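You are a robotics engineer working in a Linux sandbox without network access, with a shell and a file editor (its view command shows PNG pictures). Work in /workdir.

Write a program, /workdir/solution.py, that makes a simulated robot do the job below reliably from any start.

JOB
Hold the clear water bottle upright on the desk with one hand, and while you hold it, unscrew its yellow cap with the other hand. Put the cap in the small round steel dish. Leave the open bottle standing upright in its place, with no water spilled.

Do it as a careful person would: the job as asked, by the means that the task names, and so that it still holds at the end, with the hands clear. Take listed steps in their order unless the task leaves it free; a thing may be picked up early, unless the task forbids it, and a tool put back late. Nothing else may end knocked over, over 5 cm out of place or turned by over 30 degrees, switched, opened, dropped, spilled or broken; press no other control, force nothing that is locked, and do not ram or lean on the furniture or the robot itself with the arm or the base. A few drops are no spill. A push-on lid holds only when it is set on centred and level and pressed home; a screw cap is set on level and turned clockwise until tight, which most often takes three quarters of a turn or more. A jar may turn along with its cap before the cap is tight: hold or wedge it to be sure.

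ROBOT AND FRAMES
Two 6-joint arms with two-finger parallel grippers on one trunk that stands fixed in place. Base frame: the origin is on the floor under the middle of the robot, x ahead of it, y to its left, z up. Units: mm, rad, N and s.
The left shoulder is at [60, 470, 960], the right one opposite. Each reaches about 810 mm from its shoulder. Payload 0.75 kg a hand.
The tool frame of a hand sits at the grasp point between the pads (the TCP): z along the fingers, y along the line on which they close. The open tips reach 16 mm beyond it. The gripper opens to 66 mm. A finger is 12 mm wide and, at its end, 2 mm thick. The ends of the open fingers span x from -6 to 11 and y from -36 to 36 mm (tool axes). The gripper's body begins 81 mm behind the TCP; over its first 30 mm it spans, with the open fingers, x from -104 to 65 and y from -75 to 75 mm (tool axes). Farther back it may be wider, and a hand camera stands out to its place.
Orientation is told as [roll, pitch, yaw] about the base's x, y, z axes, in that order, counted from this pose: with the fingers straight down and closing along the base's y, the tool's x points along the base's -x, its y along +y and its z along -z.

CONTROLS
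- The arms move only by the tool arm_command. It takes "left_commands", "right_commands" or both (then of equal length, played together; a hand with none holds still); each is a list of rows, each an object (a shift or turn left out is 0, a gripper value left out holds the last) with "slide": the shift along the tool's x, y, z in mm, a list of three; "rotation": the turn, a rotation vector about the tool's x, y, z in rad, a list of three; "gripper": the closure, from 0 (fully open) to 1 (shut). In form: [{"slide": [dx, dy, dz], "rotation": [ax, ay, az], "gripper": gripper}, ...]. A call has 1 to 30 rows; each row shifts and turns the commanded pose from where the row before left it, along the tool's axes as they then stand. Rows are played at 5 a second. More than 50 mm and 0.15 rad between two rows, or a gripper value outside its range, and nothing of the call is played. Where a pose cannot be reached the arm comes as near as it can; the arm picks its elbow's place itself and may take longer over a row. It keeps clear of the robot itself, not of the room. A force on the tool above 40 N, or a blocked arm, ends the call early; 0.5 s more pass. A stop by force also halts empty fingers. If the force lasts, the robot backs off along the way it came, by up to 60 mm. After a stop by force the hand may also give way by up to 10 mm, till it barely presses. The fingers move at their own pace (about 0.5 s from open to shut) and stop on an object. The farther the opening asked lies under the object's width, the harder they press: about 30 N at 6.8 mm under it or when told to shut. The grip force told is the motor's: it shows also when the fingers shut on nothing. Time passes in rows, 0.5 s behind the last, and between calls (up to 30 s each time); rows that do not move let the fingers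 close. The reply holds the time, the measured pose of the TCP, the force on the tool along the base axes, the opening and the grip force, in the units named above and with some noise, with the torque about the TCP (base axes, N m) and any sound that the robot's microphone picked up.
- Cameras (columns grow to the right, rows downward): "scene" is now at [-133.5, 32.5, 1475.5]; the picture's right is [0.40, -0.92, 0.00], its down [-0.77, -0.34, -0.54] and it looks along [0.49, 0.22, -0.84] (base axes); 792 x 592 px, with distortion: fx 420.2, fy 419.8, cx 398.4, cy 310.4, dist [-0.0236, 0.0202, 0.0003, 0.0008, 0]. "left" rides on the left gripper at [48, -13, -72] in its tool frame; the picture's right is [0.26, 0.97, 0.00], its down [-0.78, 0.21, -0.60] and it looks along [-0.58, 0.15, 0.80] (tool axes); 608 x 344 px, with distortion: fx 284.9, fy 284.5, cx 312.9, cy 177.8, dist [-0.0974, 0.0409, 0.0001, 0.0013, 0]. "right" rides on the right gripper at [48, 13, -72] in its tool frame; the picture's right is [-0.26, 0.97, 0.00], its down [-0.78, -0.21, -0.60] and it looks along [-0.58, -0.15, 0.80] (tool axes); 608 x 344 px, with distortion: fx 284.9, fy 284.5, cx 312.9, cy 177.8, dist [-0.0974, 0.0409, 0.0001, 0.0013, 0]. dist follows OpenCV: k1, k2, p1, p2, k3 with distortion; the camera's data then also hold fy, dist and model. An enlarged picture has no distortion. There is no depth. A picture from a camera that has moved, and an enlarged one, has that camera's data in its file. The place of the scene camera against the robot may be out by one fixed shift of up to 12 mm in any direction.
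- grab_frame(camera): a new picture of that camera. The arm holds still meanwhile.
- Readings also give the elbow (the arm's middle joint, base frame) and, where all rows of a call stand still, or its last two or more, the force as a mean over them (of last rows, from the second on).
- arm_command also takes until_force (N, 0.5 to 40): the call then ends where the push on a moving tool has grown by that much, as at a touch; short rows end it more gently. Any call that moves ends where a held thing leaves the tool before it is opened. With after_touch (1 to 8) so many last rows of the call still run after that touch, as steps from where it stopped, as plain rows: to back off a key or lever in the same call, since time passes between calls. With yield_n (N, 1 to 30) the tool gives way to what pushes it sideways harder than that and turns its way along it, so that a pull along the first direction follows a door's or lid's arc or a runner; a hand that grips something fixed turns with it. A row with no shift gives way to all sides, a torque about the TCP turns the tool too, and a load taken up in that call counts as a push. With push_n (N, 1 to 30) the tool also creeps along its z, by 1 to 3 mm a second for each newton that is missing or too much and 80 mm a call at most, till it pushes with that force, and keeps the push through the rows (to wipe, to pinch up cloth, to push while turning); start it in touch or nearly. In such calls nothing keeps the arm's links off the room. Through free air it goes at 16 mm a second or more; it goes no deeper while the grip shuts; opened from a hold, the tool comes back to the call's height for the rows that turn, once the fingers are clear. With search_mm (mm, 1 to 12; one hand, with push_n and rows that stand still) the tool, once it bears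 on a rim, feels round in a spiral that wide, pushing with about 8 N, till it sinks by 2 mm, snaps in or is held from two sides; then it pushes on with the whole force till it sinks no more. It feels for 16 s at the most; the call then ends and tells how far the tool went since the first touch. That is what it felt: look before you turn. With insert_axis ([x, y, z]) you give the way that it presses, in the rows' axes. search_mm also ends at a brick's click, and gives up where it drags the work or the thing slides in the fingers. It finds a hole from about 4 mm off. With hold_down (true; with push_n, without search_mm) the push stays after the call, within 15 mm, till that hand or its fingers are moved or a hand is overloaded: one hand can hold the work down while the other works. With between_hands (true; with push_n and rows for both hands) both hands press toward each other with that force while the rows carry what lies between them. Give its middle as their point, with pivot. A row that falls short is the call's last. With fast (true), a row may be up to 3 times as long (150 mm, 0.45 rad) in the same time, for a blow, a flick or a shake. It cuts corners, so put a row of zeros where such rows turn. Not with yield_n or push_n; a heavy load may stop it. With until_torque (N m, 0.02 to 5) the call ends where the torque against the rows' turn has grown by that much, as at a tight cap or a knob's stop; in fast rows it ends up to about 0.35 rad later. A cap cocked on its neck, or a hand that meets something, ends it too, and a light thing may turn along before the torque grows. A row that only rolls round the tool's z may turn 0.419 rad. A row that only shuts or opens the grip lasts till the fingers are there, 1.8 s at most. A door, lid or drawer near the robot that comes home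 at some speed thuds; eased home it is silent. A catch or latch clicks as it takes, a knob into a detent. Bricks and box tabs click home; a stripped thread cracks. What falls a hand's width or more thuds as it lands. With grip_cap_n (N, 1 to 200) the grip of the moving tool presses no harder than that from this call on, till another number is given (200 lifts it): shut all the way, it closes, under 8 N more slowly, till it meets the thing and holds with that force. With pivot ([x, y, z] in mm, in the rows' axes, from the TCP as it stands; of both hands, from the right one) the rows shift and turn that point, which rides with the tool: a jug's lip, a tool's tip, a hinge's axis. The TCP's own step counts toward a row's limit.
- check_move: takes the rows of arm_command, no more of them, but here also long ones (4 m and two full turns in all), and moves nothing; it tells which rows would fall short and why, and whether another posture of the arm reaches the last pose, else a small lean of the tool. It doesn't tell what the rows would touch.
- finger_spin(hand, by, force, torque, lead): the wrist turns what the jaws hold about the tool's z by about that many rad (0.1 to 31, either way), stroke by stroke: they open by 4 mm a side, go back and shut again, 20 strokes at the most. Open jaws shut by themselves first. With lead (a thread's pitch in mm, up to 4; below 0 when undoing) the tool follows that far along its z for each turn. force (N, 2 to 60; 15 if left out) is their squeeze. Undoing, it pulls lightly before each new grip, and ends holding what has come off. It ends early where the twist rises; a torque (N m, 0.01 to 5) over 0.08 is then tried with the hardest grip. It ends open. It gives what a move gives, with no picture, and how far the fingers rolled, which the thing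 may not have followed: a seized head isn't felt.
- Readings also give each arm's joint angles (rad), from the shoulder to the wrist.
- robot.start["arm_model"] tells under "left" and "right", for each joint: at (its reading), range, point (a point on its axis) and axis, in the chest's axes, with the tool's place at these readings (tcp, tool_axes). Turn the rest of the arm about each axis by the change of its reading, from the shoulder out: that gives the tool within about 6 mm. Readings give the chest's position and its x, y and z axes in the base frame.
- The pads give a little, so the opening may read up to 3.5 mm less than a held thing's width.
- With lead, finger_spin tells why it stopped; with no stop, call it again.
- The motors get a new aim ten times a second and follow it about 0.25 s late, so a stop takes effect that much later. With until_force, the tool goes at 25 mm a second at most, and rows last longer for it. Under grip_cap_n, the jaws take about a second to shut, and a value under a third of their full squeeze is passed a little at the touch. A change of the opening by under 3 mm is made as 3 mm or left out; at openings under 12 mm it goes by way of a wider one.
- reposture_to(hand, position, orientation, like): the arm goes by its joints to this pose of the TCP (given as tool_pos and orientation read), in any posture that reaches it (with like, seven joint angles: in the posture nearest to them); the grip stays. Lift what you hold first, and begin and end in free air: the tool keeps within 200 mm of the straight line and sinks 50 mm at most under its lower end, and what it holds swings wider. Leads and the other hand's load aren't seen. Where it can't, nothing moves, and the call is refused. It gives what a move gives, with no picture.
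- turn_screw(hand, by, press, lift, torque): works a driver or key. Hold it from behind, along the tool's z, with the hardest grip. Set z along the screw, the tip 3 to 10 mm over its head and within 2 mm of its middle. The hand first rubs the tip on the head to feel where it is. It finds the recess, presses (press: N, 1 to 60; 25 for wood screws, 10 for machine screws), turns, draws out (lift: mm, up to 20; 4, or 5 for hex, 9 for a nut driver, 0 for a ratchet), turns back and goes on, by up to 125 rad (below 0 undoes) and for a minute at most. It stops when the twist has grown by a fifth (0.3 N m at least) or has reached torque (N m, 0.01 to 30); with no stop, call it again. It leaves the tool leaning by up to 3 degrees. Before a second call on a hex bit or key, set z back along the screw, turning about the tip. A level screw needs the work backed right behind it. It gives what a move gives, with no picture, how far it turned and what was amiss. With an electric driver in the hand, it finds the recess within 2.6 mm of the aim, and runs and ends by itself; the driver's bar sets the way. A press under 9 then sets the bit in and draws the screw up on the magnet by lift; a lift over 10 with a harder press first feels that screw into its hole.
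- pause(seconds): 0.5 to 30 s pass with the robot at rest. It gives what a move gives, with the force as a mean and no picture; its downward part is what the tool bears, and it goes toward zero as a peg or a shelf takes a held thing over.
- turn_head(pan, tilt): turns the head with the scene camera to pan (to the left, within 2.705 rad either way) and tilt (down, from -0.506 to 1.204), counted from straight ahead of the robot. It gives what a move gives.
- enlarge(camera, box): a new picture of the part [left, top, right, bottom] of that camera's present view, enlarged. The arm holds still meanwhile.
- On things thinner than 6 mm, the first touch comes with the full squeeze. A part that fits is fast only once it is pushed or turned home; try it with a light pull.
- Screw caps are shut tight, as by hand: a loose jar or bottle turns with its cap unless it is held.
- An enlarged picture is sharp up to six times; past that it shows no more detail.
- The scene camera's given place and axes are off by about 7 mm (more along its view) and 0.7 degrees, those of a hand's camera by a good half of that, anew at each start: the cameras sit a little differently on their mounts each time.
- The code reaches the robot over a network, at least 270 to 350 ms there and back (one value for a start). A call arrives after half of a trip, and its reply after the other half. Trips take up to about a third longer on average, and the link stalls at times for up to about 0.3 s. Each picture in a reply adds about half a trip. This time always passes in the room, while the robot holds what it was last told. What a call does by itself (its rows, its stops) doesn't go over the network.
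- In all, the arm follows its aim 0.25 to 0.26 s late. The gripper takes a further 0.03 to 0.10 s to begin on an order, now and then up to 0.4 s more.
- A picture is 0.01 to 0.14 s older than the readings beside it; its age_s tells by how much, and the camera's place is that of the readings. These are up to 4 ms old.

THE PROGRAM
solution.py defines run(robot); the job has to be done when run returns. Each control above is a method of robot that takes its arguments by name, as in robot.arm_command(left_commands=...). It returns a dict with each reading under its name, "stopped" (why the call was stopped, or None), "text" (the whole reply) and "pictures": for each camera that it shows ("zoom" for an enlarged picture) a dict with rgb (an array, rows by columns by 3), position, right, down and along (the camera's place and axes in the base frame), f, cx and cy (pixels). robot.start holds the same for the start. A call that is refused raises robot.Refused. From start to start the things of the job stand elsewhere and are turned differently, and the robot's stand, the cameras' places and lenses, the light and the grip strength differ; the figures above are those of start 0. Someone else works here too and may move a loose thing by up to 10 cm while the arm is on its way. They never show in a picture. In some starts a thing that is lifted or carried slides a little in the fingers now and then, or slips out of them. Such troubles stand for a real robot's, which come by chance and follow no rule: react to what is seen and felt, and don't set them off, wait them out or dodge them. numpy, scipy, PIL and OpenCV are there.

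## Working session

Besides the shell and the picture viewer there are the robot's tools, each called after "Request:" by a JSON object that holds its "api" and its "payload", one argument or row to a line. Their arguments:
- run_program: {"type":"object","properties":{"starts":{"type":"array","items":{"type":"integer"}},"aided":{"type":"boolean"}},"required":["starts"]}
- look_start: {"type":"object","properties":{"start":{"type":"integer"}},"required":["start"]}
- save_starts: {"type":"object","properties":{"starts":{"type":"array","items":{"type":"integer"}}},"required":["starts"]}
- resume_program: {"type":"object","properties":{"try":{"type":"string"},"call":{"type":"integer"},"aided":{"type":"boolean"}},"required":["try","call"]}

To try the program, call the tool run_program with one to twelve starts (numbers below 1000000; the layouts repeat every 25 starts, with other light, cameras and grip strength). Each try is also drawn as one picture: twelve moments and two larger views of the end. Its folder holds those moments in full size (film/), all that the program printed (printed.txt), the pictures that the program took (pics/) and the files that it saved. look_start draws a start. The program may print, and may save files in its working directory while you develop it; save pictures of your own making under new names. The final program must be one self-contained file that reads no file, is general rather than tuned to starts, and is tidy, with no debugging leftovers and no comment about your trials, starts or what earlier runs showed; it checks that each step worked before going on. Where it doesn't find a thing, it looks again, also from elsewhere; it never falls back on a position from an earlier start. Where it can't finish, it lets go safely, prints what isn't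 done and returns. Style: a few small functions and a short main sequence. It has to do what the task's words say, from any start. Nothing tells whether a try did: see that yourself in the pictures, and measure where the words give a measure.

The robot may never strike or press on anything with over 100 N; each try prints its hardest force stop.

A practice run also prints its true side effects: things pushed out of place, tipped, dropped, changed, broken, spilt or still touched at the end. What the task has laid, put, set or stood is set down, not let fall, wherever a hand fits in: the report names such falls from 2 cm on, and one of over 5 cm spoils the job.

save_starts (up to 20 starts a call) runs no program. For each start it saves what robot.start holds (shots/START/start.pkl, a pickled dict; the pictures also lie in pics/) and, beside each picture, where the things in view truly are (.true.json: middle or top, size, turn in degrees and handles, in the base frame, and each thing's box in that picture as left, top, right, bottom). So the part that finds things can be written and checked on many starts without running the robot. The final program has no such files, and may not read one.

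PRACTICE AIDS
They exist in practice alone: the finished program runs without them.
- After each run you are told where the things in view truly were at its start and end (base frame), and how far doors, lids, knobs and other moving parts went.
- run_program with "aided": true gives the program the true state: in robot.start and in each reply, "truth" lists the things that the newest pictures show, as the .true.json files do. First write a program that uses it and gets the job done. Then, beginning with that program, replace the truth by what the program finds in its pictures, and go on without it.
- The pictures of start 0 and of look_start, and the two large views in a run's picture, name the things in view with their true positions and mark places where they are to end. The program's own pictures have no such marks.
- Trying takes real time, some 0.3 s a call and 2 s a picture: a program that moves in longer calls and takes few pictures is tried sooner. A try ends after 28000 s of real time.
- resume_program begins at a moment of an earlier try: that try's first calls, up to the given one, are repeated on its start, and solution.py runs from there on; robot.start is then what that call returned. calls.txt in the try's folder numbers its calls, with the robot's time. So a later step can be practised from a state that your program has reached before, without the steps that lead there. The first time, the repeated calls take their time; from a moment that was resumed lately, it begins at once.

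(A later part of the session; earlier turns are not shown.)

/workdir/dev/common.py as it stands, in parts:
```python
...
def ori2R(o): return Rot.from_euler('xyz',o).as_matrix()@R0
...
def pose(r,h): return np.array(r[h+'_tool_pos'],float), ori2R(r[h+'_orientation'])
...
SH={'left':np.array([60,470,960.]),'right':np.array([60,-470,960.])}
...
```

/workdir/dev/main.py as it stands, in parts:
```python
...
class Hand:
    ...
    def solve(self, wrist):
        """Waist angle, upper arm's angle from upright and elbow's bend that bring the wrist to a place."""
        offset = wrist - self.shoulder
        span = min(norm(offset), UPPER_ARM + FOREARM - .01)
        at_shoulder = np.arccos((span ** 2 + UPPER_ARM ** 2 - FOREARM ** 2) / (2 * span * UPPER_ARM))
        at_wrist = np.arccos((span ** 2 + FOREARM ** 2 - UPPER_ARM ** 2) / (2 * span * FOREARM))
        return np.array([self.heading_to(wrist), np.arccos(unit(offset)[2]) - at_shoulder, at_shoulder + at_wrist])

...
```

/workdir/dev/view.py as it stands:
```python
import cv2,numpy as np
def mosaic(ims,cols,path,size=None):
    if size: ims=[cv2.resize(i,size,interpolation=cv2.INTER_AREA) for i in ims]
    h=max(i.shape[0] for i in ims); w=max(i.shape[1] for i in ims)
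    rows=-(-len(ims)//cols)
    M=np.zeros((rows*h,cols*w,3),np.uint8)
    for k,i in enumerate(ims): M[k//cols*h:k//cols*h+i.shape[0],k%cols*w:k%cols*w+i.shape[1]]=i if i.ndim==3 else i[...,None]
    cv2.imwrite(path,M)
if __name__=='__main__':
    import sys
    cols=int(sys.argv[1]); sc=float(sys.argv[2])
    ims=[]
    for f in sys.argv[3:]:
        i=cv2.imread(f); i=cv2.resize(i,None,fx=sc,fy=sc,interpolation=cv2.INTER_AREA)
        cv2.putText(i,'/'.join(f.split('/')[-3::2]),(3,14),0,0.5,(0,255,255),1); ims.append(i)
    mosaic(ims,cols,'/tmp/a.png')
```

View /tmp/a.png

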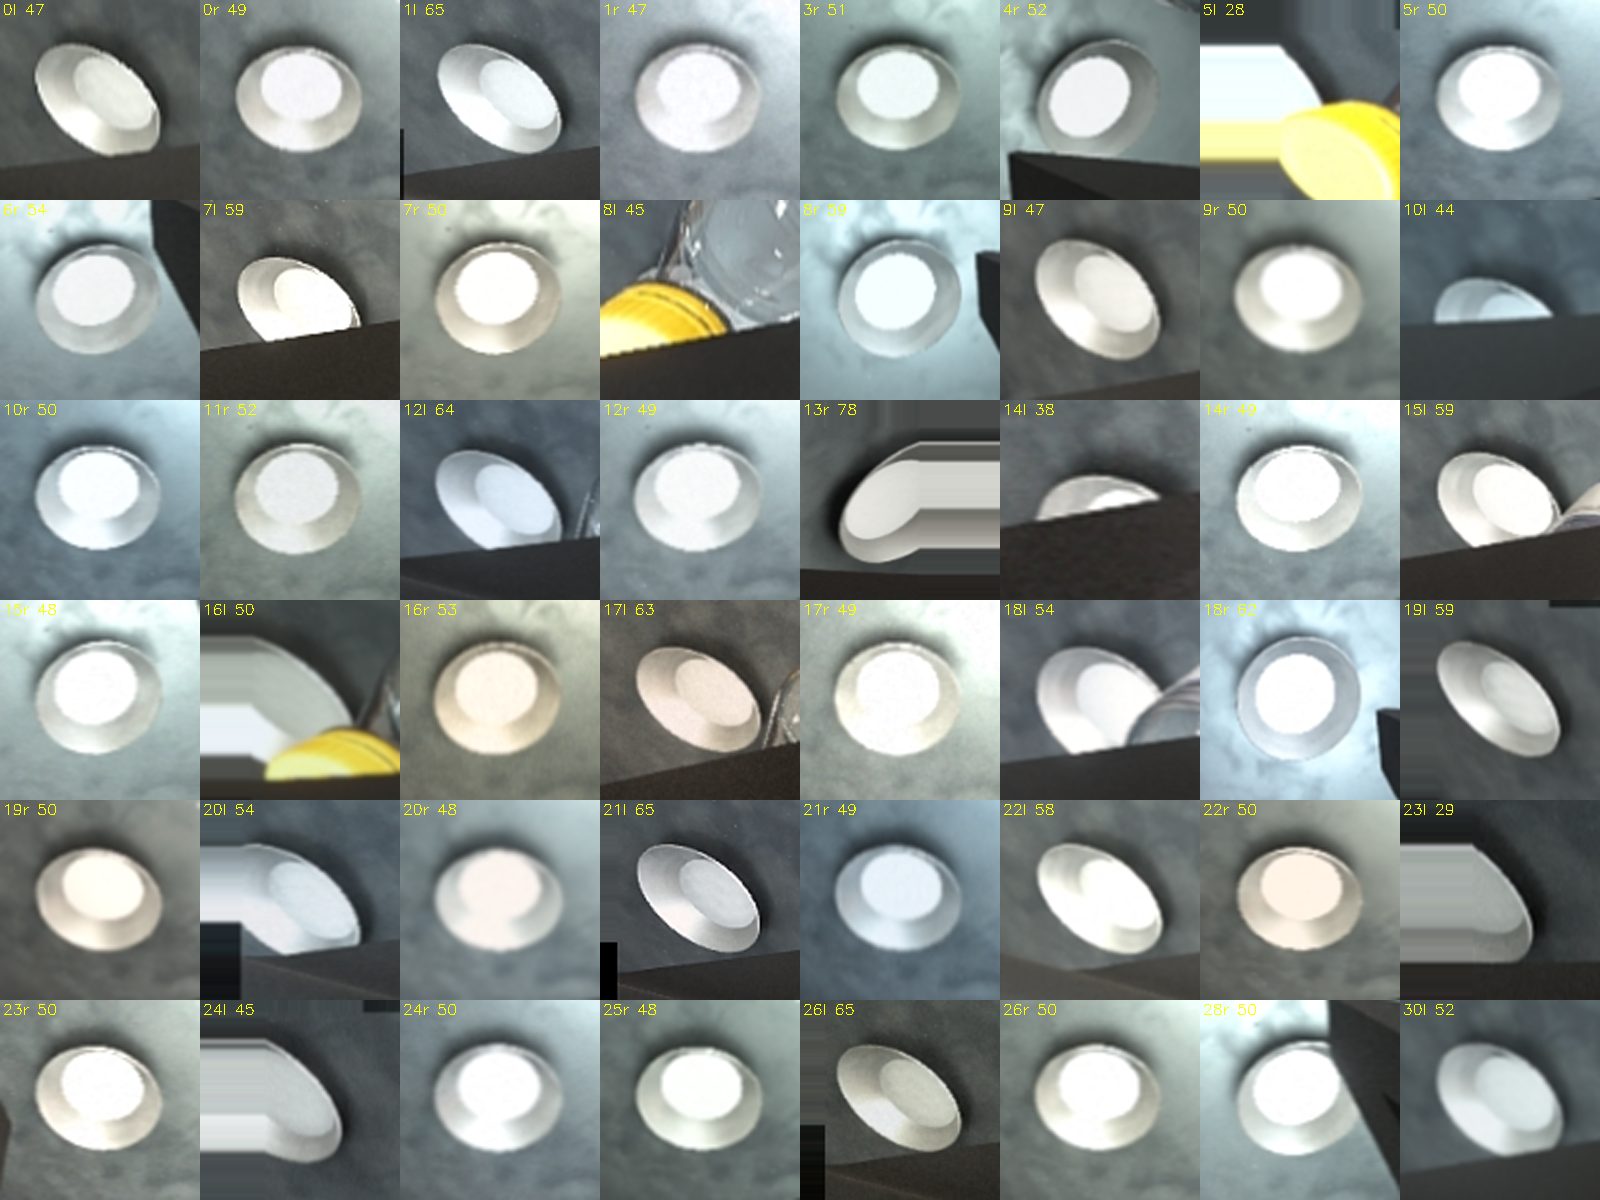

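```bash
cd /workdir; ls runs/011_start6/pics | grep png | tr '\n' ' '; sed -n 28,50p runs/011_start6/calls.txt | cut -c1-150; cat > dev/joints.py <<'E'
import sys,pickle,numpy as np
sys.path.insert(0,'dev')
from common import *
def fk(q,h):
    s=1 if h=='right' else -1
    Rz=lambda a:Rot.from_rotvec([0,0,a]).as_matrix(); Ry=lambda a:Rot.from_rotvec([0,a,0]).as_matrix()
    A=Rz(s*q[0])@Ry(q[1]); el=SH[h]+A@[60,0,300]; B=A@Ry(q[3]); w=el+B@[0,0,300]; R=B@Rz(s*q[4])@Ry(q[5])@Rz(s*q[6])
    return w+R@[0,0,200],R
IDX=[0,1,3,4,5,6]
def jac(q,h):
    p,R=fk(q,h); J=[]
    for i in IDX:
        d=np.array(q,float); d[i]+=1e-6; p2,R2=fk(d,h); J.append(np.r_[(p2-p)/1e3,Rot.from_matrix(R2@R.T).as_rotvec()]/1e-6)
    return np.array(J).T
def ik(p,R,q,h):
    q=np.array(q,float)
    for _ in range(30):
        p2,R2=fk(q,h); e=np.r_[(p-p2)/1e3,Rot.from_matrix(R@R2.T).as_rotvec()]
        J=jac(q,h); q[IDX]+=np.linalg.solve(J.T@J+1e-7*np.eye(6),J.T@e)
    return q
def series(path,h):
    L=pickle.load(open(path,'rb')); n=0; p,R=pose(L[0][2],h); out=[]
    for name,k,r in L[1:]:
        if name.startswith('fn:'): continue
        n+=1
        if name=='reposture_to' and k['hand']==h: p=np.array(k['position']); R=ori2R(k['orientation'])
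        elif name=='arm_command' and h+'_commands' in k:
            for row in k[h+'_commands']:
                p=p+R@np.array(row.get('slide',[0,0,0.])); R=R@Rot.from_rotvec(row.get('rotation',[0,0,0.])).as_matrix()
            if r['stopped']: p,R=pose(r,h)
        else: continue
        q=np.array(r[h+'_joint angles']); qc=ik(p,R,q,h)
        tau=jac(q,h).T@np.r_[r[h+'_wrist_force'],r[h+'_torque']]
        out.append((n,q[IDX],qc[IDX],tau,pose(r,h)[0]-p))
    return out
if __name__=='__main__':
    np.set_printoptions(precision=2,suppress=True,linewidth=200)
    S=series(sys.argv[1],sys.argv[2]); prev=S[0][1]
    for n,q,qc,tau,e in S:
        if int(sys.argv[3])<=n<=int(sys.argv[4]):
            print(n,'q',q,'dq',((q-prev)*1e3).round().astype(int),'err',((q-qc)*1e3).round().astype(int),'tau',tau)
        prev=q
E
python3 dev/joints.py runs/011_start6/log.pkl right 3 114
```

```text
000_left.png 000_right.png 000_scene.png 007_scene.png 009_scene.png 015_left.png 019_left.png 021_left.png 024_left.png 026_left.png 032_left.png 040_right.png 050_right.png 063_right.png 076_right.png 082_right.png 087_right.png 100_right.png 105_right.png 118_right.png 121_right.png 126_right.png 128_right.png 135_right.png 138_scene.png 152_right.png 156_scene.png 170_right.png 174_scene.png 187_right.png 190_scene.png 28 39.5 s arm_command
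29 42.8 s arm_command
30 44.6 s arm_command
31 48.8 s arm_command
32 50.3 s arm_command
33 50.6 s grab_frame
34 52.4 s arm_command
35 53.6 s arm_command
36 55.1 s arm_command
37 56.5 s arm_command
38 57.7 s arm_command
39 59.2 s arm_command
40 60.5 s arm_command
41 60.8 s grab_frame
42 62.2 s arm_command
43 63.4 s arm_command
44 64.7 s arm_command
45 65.9 s arm_command
46 67.1 s arm_command
47 68.3 s arm_command
48 69.6 s arm_command
49 70.8 s arm_command
50 72.0 s arm_command
3 q [ 0.69  0.07  1.35 -0.    1.73  0.69] dq [0 0 0 0 0 0] err [ 5 -5 15 -3 -4 -1] tau [ 0.02  2.4   5.35 -0.06  2.23  0.09]
4 q [ 0.3  -0.33  1.65 -0.    1.83  0.  ] dq [-393 -390  300    1  101 -686] err [ 5 27 -6 -2 -2  3] tau [ 0.24 -0.42 -4.21  0.1  -2.69  0.05]
31 q [ 0.81  0.79  0.35  0.    2.12 -1.45] dq [  513  1114 -1304     4   288 -1448] err [ -1  -9  54   2 -23   4] tau [0.02 2.48 3.8  0.03 3.96 0.06]
32 q [ 0.81  0.88  0.34  0.    2.04 -1.45] dq [ -5  92  -3  -2 -78  -4] err [  2 -10  51   0 -12  -2] tau [ 0.27  1.83  3.73  0.11  4.64 -0.05]
34 q [ 0.81  0.88  0.34  0.    2.04 -1.45] dq [ 0  2 -2  0 -2  0] err [  2  -8  49   0 -14  -2] tau [-0.24  0.21  2.03 -0.04  3.23 -0.01]
35 q [ 0.82  0.9   0.39  0.    1.9  -1.44] dq [  11   21   52    0 -145    7] err [ -2 -47 101   0 -43  -3] tau [-0.16 -5.2  -2.65  0.03  0.28 -0.1 ]
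36 q [ 0.82  0.77  0.63 -0.    1.77 -1.44] dq [   3 -133  238   -3 -127    4] err [-2 48 -2 -3  5 -1] tau [-0.18 -3.02 -7.56 -0.01 -7.09 -0.05]
37 q [ 0.82  0.72  0.68 -0.    1.75 -1.44] dq [  0 -48  45   1 -18   0] err [ -3  59 -20  -2  15  -2] tau [-0.02 -3.07 -7.75 -0.11 -6.95 -0.01]
38 q [ 0.82  0.68  0.76 -0.    1.72 -1.44] dq [  0 -46  79   0 -33   0] err [-3 48 -3 -2  5 -1] tau [-0.3  -2.75 -7.7  -0.27 -6.64 -0.04]
39 q [ 0.82  0.67  0.85  0.    1.62 -1.44] dq [  0  -5  96   2 -96   0] err [-3 48 -1  0  4 -1] tau [-0.03  0.01 -3.61  0.03 -3.69 -0.  ]
40 q [ 0.82  0.67  0.85  0.    1.62 -1.44] dq [ 0 -2  1  0  0  0] err [  3  52 -10   0  10  -1] tau [ 0.2  -2.49 -7.36  0.22 -5.96  0.04]
42 q [ 0.81  0.58  1.    0.03  1.49 -1.46] dq [ -17  -85  152   31 -131  -18] err [ 3 51 -8 -5 10 -1] tau [-0.27 -2.   -7.02 -0.08 -5.3   0.04]
43 q [ 0.81  0.62  0.96  0.03  1.48 -1.46] dq [  1  35 -40   2 -14   0] err [-3  1 28 -3 -7 -2] tau [-0.14  3.13  7.09 -0.3   5.4  -0.07]
44 q [ 0.81  0.57  1.03  0.04  1.48 -1.46] dq [  2 -49  70   2  -3   0] err [-1 45  5 -1  2 -1] tau [-0.65 -1.88 -7.21 -0.06 -5.41  0.01]
45 q [ 0.81  0.59  1.    0.04  1.47 -1.46] dq [ -2  17 -37   0  -2   0] err [  3  -1  29  -1 -11  -1] tau [-0.15  3.21  7.35 -0.1   4.98  0.01]
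46 q [ 0.81  0.58  1.02  0.04  1.47 -1.46] dq [ -1 -12  23   0   0  -1] err [ 3 49 -2 -1  2 -2] tau [ 0.18 -1.75 -7.03  0.24 -5.55  0.05]
47 q [ 0.81  0.59  1.    0.04  1.47 -1.46] dq [  1  12 -21   0   0   0] err [-1  8 16 -1 -4 -2] tau [ 0.33  2.24  6.04  0.13  4.4  -0.04]
48 q [ 0.81  0.57  1.03  0.04  1.47 -1.46] dq [  0 -16  26   0   0   1] err [-2 46 -1 -1  1  0] tau [-0.38 -2.41 -7.2   0.07 -5.31  0.02]
49 q [ 0.81  0.59  1.01  0.04  1.47 -1.46] dq [  0  14 -19   0   0  -1] err [-1  8 19 -1 -7 -2] tau [0.25 3.05 7.27 0.08 4.96 0.03]
50 q [ 0.81  0.58  1.01  0.04  1.48 -1.46] dq [-1 -1  5  0  2  0] err [ 3 56 -9 -1  0 -2] tau [ 0.34 -0.98 -5.3   0.23 -4.72  0.06]
51 q [ 0.81  0.57  1.01  0.03  1.48 -1.46] dq [  0 -13   0  -2   0   0] err [-1 45 20 -3 -3 -2] tau [-0.72  3.67  2.17 -0.25  0.23 -0.03]
53 q [ 0.79  0.5   1.16  0.07  1.34 -1.48] dq [ -14  -69  149   35 -133  -23] err [ 2 46  0 -5  3  0] tau [-0.16 -1.77 -6.88  0.09 -4.8  -0.01]
54 q [ 0.79  0.52  1.12  0.07  1.34 -1.48] dq [  0  14 -42   0   2   0] err [ -2   1  30  -5 -13  -3] tau [ 0.2   2.83  6.91 -0.24  4.43 -0.05]
55 q [ 0.79  0.5   1.16  0.07  1.34 -1.48] dq [  0 -21  40   4  -5   0] err [-2 43  1 -1  2 -1] tau [-0.49 -2.1  -7.18 -0.05 -4.88 -0.01]
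56 q [ 0.79  0.52  1.13  0.07  1.34 -1.48] dq [ -4  22 -33   3  -2  -4] err [ -1   5  22   2 -10  -4] tau [ 0.18  2.45  6.73 -0.26  4.43 -0.01]
57 q [ 0.79  0.5   1.16  0.07  1.34 -1.48] dq [  2 -15  31  -2   2   0] err [-2 45  3  0  1 -3] tau [-0.85 -1.38 -6.9  -0.   -5.03  0.01]
58 q [ 0.79  0.52  1.12  0.07  1.35 -1.48] dq [  0  17 -40   0   8   0] err [-2  8 14  0 -3 -4] tau [ 0.32  3.09  7.36 -0.08  4.73 -0.05]
59 q [ 0.79  0.51  1.13  0.07  1.35 -1.48] dq [  2 -10  17   0   0   0] err [  0  50 -10   0   6  -3] tau [-0.77 -1.33 -6.55 -0.02 -5.02  0.01]
60 q [ 0.79  0.51  1.14  0.07  1.35 -1.48] dq [ 0  3  7  0 -1  0] err [ 0 10 -4  0  0 -3] tau [ 0.19 -2.24 -1.73  0.21 -0.44  0.02]
61 q [ 0.79  0.52  1.12  0.07  1.35 -1.48] dq [  0   7 -24   0   7   0] err [ 0 12  9  0  1 -4] tau [-0.19  2.71  6.47 -0.21  4.35 -0.  ]
62 q [ 0.79  0.51  1.13  0.07  1.35 -1.48] dq [ 0 -7 16  0  1  0] err [  0  52 -11   0   9  -3] tau [-0.6  -2.32 -7.29  0.11 -4.98  0.04]
64 q [ 0.8   0.53  1.11  0.06  1.36 -1.48] dq [  5  12 -25 -14   6   6] err [-1  7 15  0 -9 -8] tau [ 0.21  2.93  7.19 -0.07  4.64 -0.03]
65 q [ 0.8   0.51  1.13  0.06  1.36 -1.48] dq [  0 -12  21   0   1   3] err [-3 47 -6  0  1 -4] tau [-0.64 -1.52 -7.03 -0.02 -5.23 -0.03]
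66 q [ 0.8   0.53  1.1   0.06  1.37 -1.47] dq [  2  19 -31   0   7   2] err [-1 14  4  0  1 -3] tau [-0.01  3.01  7.19 -0.17  4.64 -0.05]
67 q [ 0.8   0.53  1.11  0.06  1.37 -1.47] dq [ 0 -5 12  0  2  0] err [  1  51 -11   0   7  -2] tau [-0.06 -1.31 -6.65  0.14 -5.15 -0.  ]
69 q [0.77 0.5  1.16 0.1  1.32 1.4 ] dq [ -27  -30   54   42  -54 2868] err [ 0 47 -5  0  3 -1] tau [-0.24 -1.06 -5.71  0.22 -4.29 -0.03]
70 q [0.77 0.5  1.16 0.1  1.31 1.4 ] dq [ 0  0  0  0 -2  0] err [-3  9 11  0  0 -2] tau [ 0.07  1.78  5.26 -0.13  3.91  0.  ]
71 q [0.78 0.5  1.16 0.1  1.31 1.4 ] dq [ 4  4 -5  0  0  1] err [ 0  9 14  0  0 -1] tau [-0.02  2.51  6.74 -0.22  4.64 -0.02]
73 q [0.81 0.61 0.96 0.01 1.51 1.45] dq [  31  112 -203  -92  201   56] err [-4  8 16  7 -8  2] tau [-0.35  3.75  7.68 -0.09  5.17 -0.05]
74 q [0.81 0.61 0.97 0.   1.52 1.45] dq [ 2 -6 13 -6  2 -2] err [-2 51 -7  1  2  2] tau [-0.28 -1.83 -6.96  0.03 -5.96  0.05]
75 q [0.81 0.61 0.95 0.   1.52 1.45] dq [  2   6 -14   0   1   0] err [ 0  8 17  1 -4  0] tau [-0.57  3.29  7.24 -0.17  5.01 -0.04]
76 q [0.81 0.6  0.98 0.   1.52 1.45] dq [  0 -13  21   0   2   0] err [ 1 46  1  1  3  0] tau [-0.23 -1.77 -7.14 -0.04 -5.65  0.01]
77 q [0.81 0.61 0.95 0.   1.51 1.45] dq [  0  14 -21   0  -5   0] err [  2   5  24   1 -10   0] tau [0.5  3.52 7.55 0.2  5.16 0.03]
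78 q [0.81 0.61 0.97 0.   1.51 1.45] dq [-2 -7 17  0 -2  0] err [ 1 51 -2  1 -1  0] tau [ 0.29 -0.85 -5.92  0.14 -5.22  0.06]
79 q [0.81 0.62 0.95 0.   1.51 1.45] dq [  0  11 -26   0  -2   0] err [  1  10  15   1 -10   0] tau [ 0.05  3.17  7.27  0.07  5.13 -0.01]
80 q [0.81 0.59 0.99 0.   1.51 1.45] dq [  0 -26  42   0  -5   0] err [ 0 45  4  1 -3  0] tau [ 0.04 -2.29 -7.28  0.07 -5.43  0.01]
81 q [0.81 0.6  0.98 0.   1.51 1.45] dq [  0   7 -12   0   2   0] err [ 0  2 25  1 -9  0] tau [0.1  3.65 7.54 0.09 5.26 0.  ]
82 q [0.81 0.61 0.96 0.   1.51 1.45] dq [  0  12 -16   0   2   0] err [ 0  8 16  1 -5  0] tau [ 0.36  3.81  7.67  0.16  5.09 -0.01]
84 q [ 0.82  0.64  0.9  -0.03  1.58  1.46] dq [ 12  30 -58 -31  70   9] err [ -3   1  25   3 -14  -4] tau [-0.23  3.36  7.47  0.08  5.37 -0.07]
85 q [ 0.82  0.65  0.88 -0.03  1.59  1.46] dq [  2  13 -21  -2   8   2] err [-3  6 17  1 -6 -2] tau [ 0.05  3.75  7.57  0.21  5.33 -0.07]
86 q [ 0.82  0.65  0.89 -0.03  1.59  1.46] dq [ 2 -1  4  0  5  0] err [-1 51 -4  1  0 -2] tau [-0.54 -2.26 -7.53 -0.26 -6.38 -0.03]
88 q [ 0.82  0.65  0.9  -0.03  1.59  1.46] dq [ 0 -7 12  0 -6  2] err [-1 44  8  1 -6  0] tau [ 0.04 -1.9  -7.39  0.01 -6.13 -0.  ]
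89 q [ 0.81  0.51  1.13  0.04  1.36 -1.19] dq [  -16  -135   230    72  -224 -2648] err [ 3 46 26  4  6  9] tau [0.78 9.07 9.93 0.24 4.57 0.11]
90 q [ 0.8   0.52  1.11  0.06  1.37 -1.45] dq [  -9   11  -15   19   11 -269] err [ 1  6 18  2  7 15] tau [ 0.19 -0.04  6.42  0.17  6.02  0.18]
91 q [ 0.8   0.52  1.11  0.06  1.37 -1.46] dq [ 0  2 -2 -3 -6 -7] err [ 1  8 16 -1  1  8] tau [0.28 1.52 4.37 0.13 3.28 0.06]
92 q [ 0.83  0.67  0.86 -0.05  1.61  1.47] dq [  32  141 -248 -105  238 2927] err [ 1  8 13  2 -2 -3] tau [-0.1   3.89  7.61  0.03  5.39 -0.05]
93 q [ 0.83  0.65  0.88 -0.05  1.61  1.47] dq [  0 -11  18  -2   3   4] err [ 3 48 -3  0  5  1] tau [ 0.36 -2.59 -7.54  0.04 -5.98 -0.01]
94 q [ 0.83  0.67  0.85 -0.05  1.61  1.47] dq [  0  18 -25   2   2   0] err [ 4  8 17  3 -4  1] tau [0.04 3.46 7.42 0.23 5.56 0.06]
95 q [ 0.83  0.66  0.87 -0.05  1.61  1.47] dq [-4 -9 14 -2 -2 -2] err [ 0 45  5  0 -1 -1] tau [ 0.84 -2.54 -7.41  0.25 -5.9   0.03]
96 q [ 0.83  0.67  0.85 -0.05  1.61  1.47] dq [  2   5 -14   2   0   0] err [-3 10 10  2 -2 -1] tau [-0.34  3.84  7.78  0.12  5.61 -0.02]
97 q [ 0.83  0.67  0.86 -0.04  1.61  1.47] dq [0 0 5 2 0 0] err [-4 50 -3  4  3 -1] tau [ 0.03 -2.92 -7.67 -0.01 -6.   -0.02]
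99 q [ 0.83  0.67  0.85 -0.05  1.62  1.47] dq [ 5 -1 -7 -4  9  2] err [-2 11  9  0 -1  0] tau [-0.77  4.06  7.81 -0.01  5.51 -0.09]
101 q [ 0.83  0.67  0.85 -0.05  1.62  1.47] dq [ 0  1 -3  2  2  0] err [-2 12  6  2  1  0] tau [-0.45 -0.98  4.04 -0.22  4.68  0.03]
102 q [ 0.81  0.52  1.11  0.03  1.36 -1.18] dq [  -24  -150   257    77  -255 -2652] err [ 4 11  3 -6  4 10] tau [ 0.14  0.95  3.18 -0.06  2.14  0.03]
103 q [ 0.8   0.52  1.1   0.06  1.37 -1.46] dq [ -11    2   -2   29    9 -282] err [ 1  8 10  0 -1  3] tau [ 0.37  2.76  6.27 -0.12  3.89  0.02]
105 q [ 0.8   0.52  1.06  0.06  1.42 -1.46] dq [  0   0 -46   0  47   0] err [-4 45 -1  1 11 -1] tau [-0.07  4.57  4.07 -0.1   1.11 -0.04]
107 q [ 0.8   0.53  0.96  0.06  1.52 -1.46] dq [  2   7 -99   0  96   7] err [-2 15 -4  1 12  1] tau [-0.05  3.24  7.26 -0.16  5.   -0.01]
108 q [ 0.8   0.54  0.83  0.06  1.63 -1.45] dq [   2   16 -126   -1  115    5] err [ 0  9  8  1  3 -2] tau [ 0.24  3.9   7.52 -0.08  5.39 -0.02]
109 q [0.53 0.95 0.3  0.1  2.11 0.49] dq [-272  403 -537   43  475 1944] err [  3  12   5  -3 -68  -5] tau [ 0.17 -0.15 -2.91 -0.03 -6.   -0.01]
110 q [0.53 1.15 0.33 0.09 1.93 0.47] dq [  -2  206   29   -8 -175  -17] err [  2 -10  34   1 -14   3] tau [ 0.06 -3.05 -1.79  0.21 -0.34  0.02]
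111 q [0.53 1.16 0.31 0.09 1.93 0.47] dq [  0   7 -19   0  -5   0] err [ 0 -3 10  1 -7  0] tau [-0.28 -0.53 -1.97 -0.12 -2.86  0.06]
113 q [0.53 0.88 0.36 0.11 2.13 0.51] dq [   0 -283   53   13  202   31] err [   3   21   68   -8 -158  -12] tau [ 0.29  1.28 -4.39  0.13 -9.93 -0.01]
```

```bash
cd /workdir; python3 dev/view.py 3 0.85 runs/011_start6/pics/{015,021,024,026}_left.png runs/011_start6/pics/{040,050,082,087,105,126,128,135}_right.png
```

```text
(no output)
```

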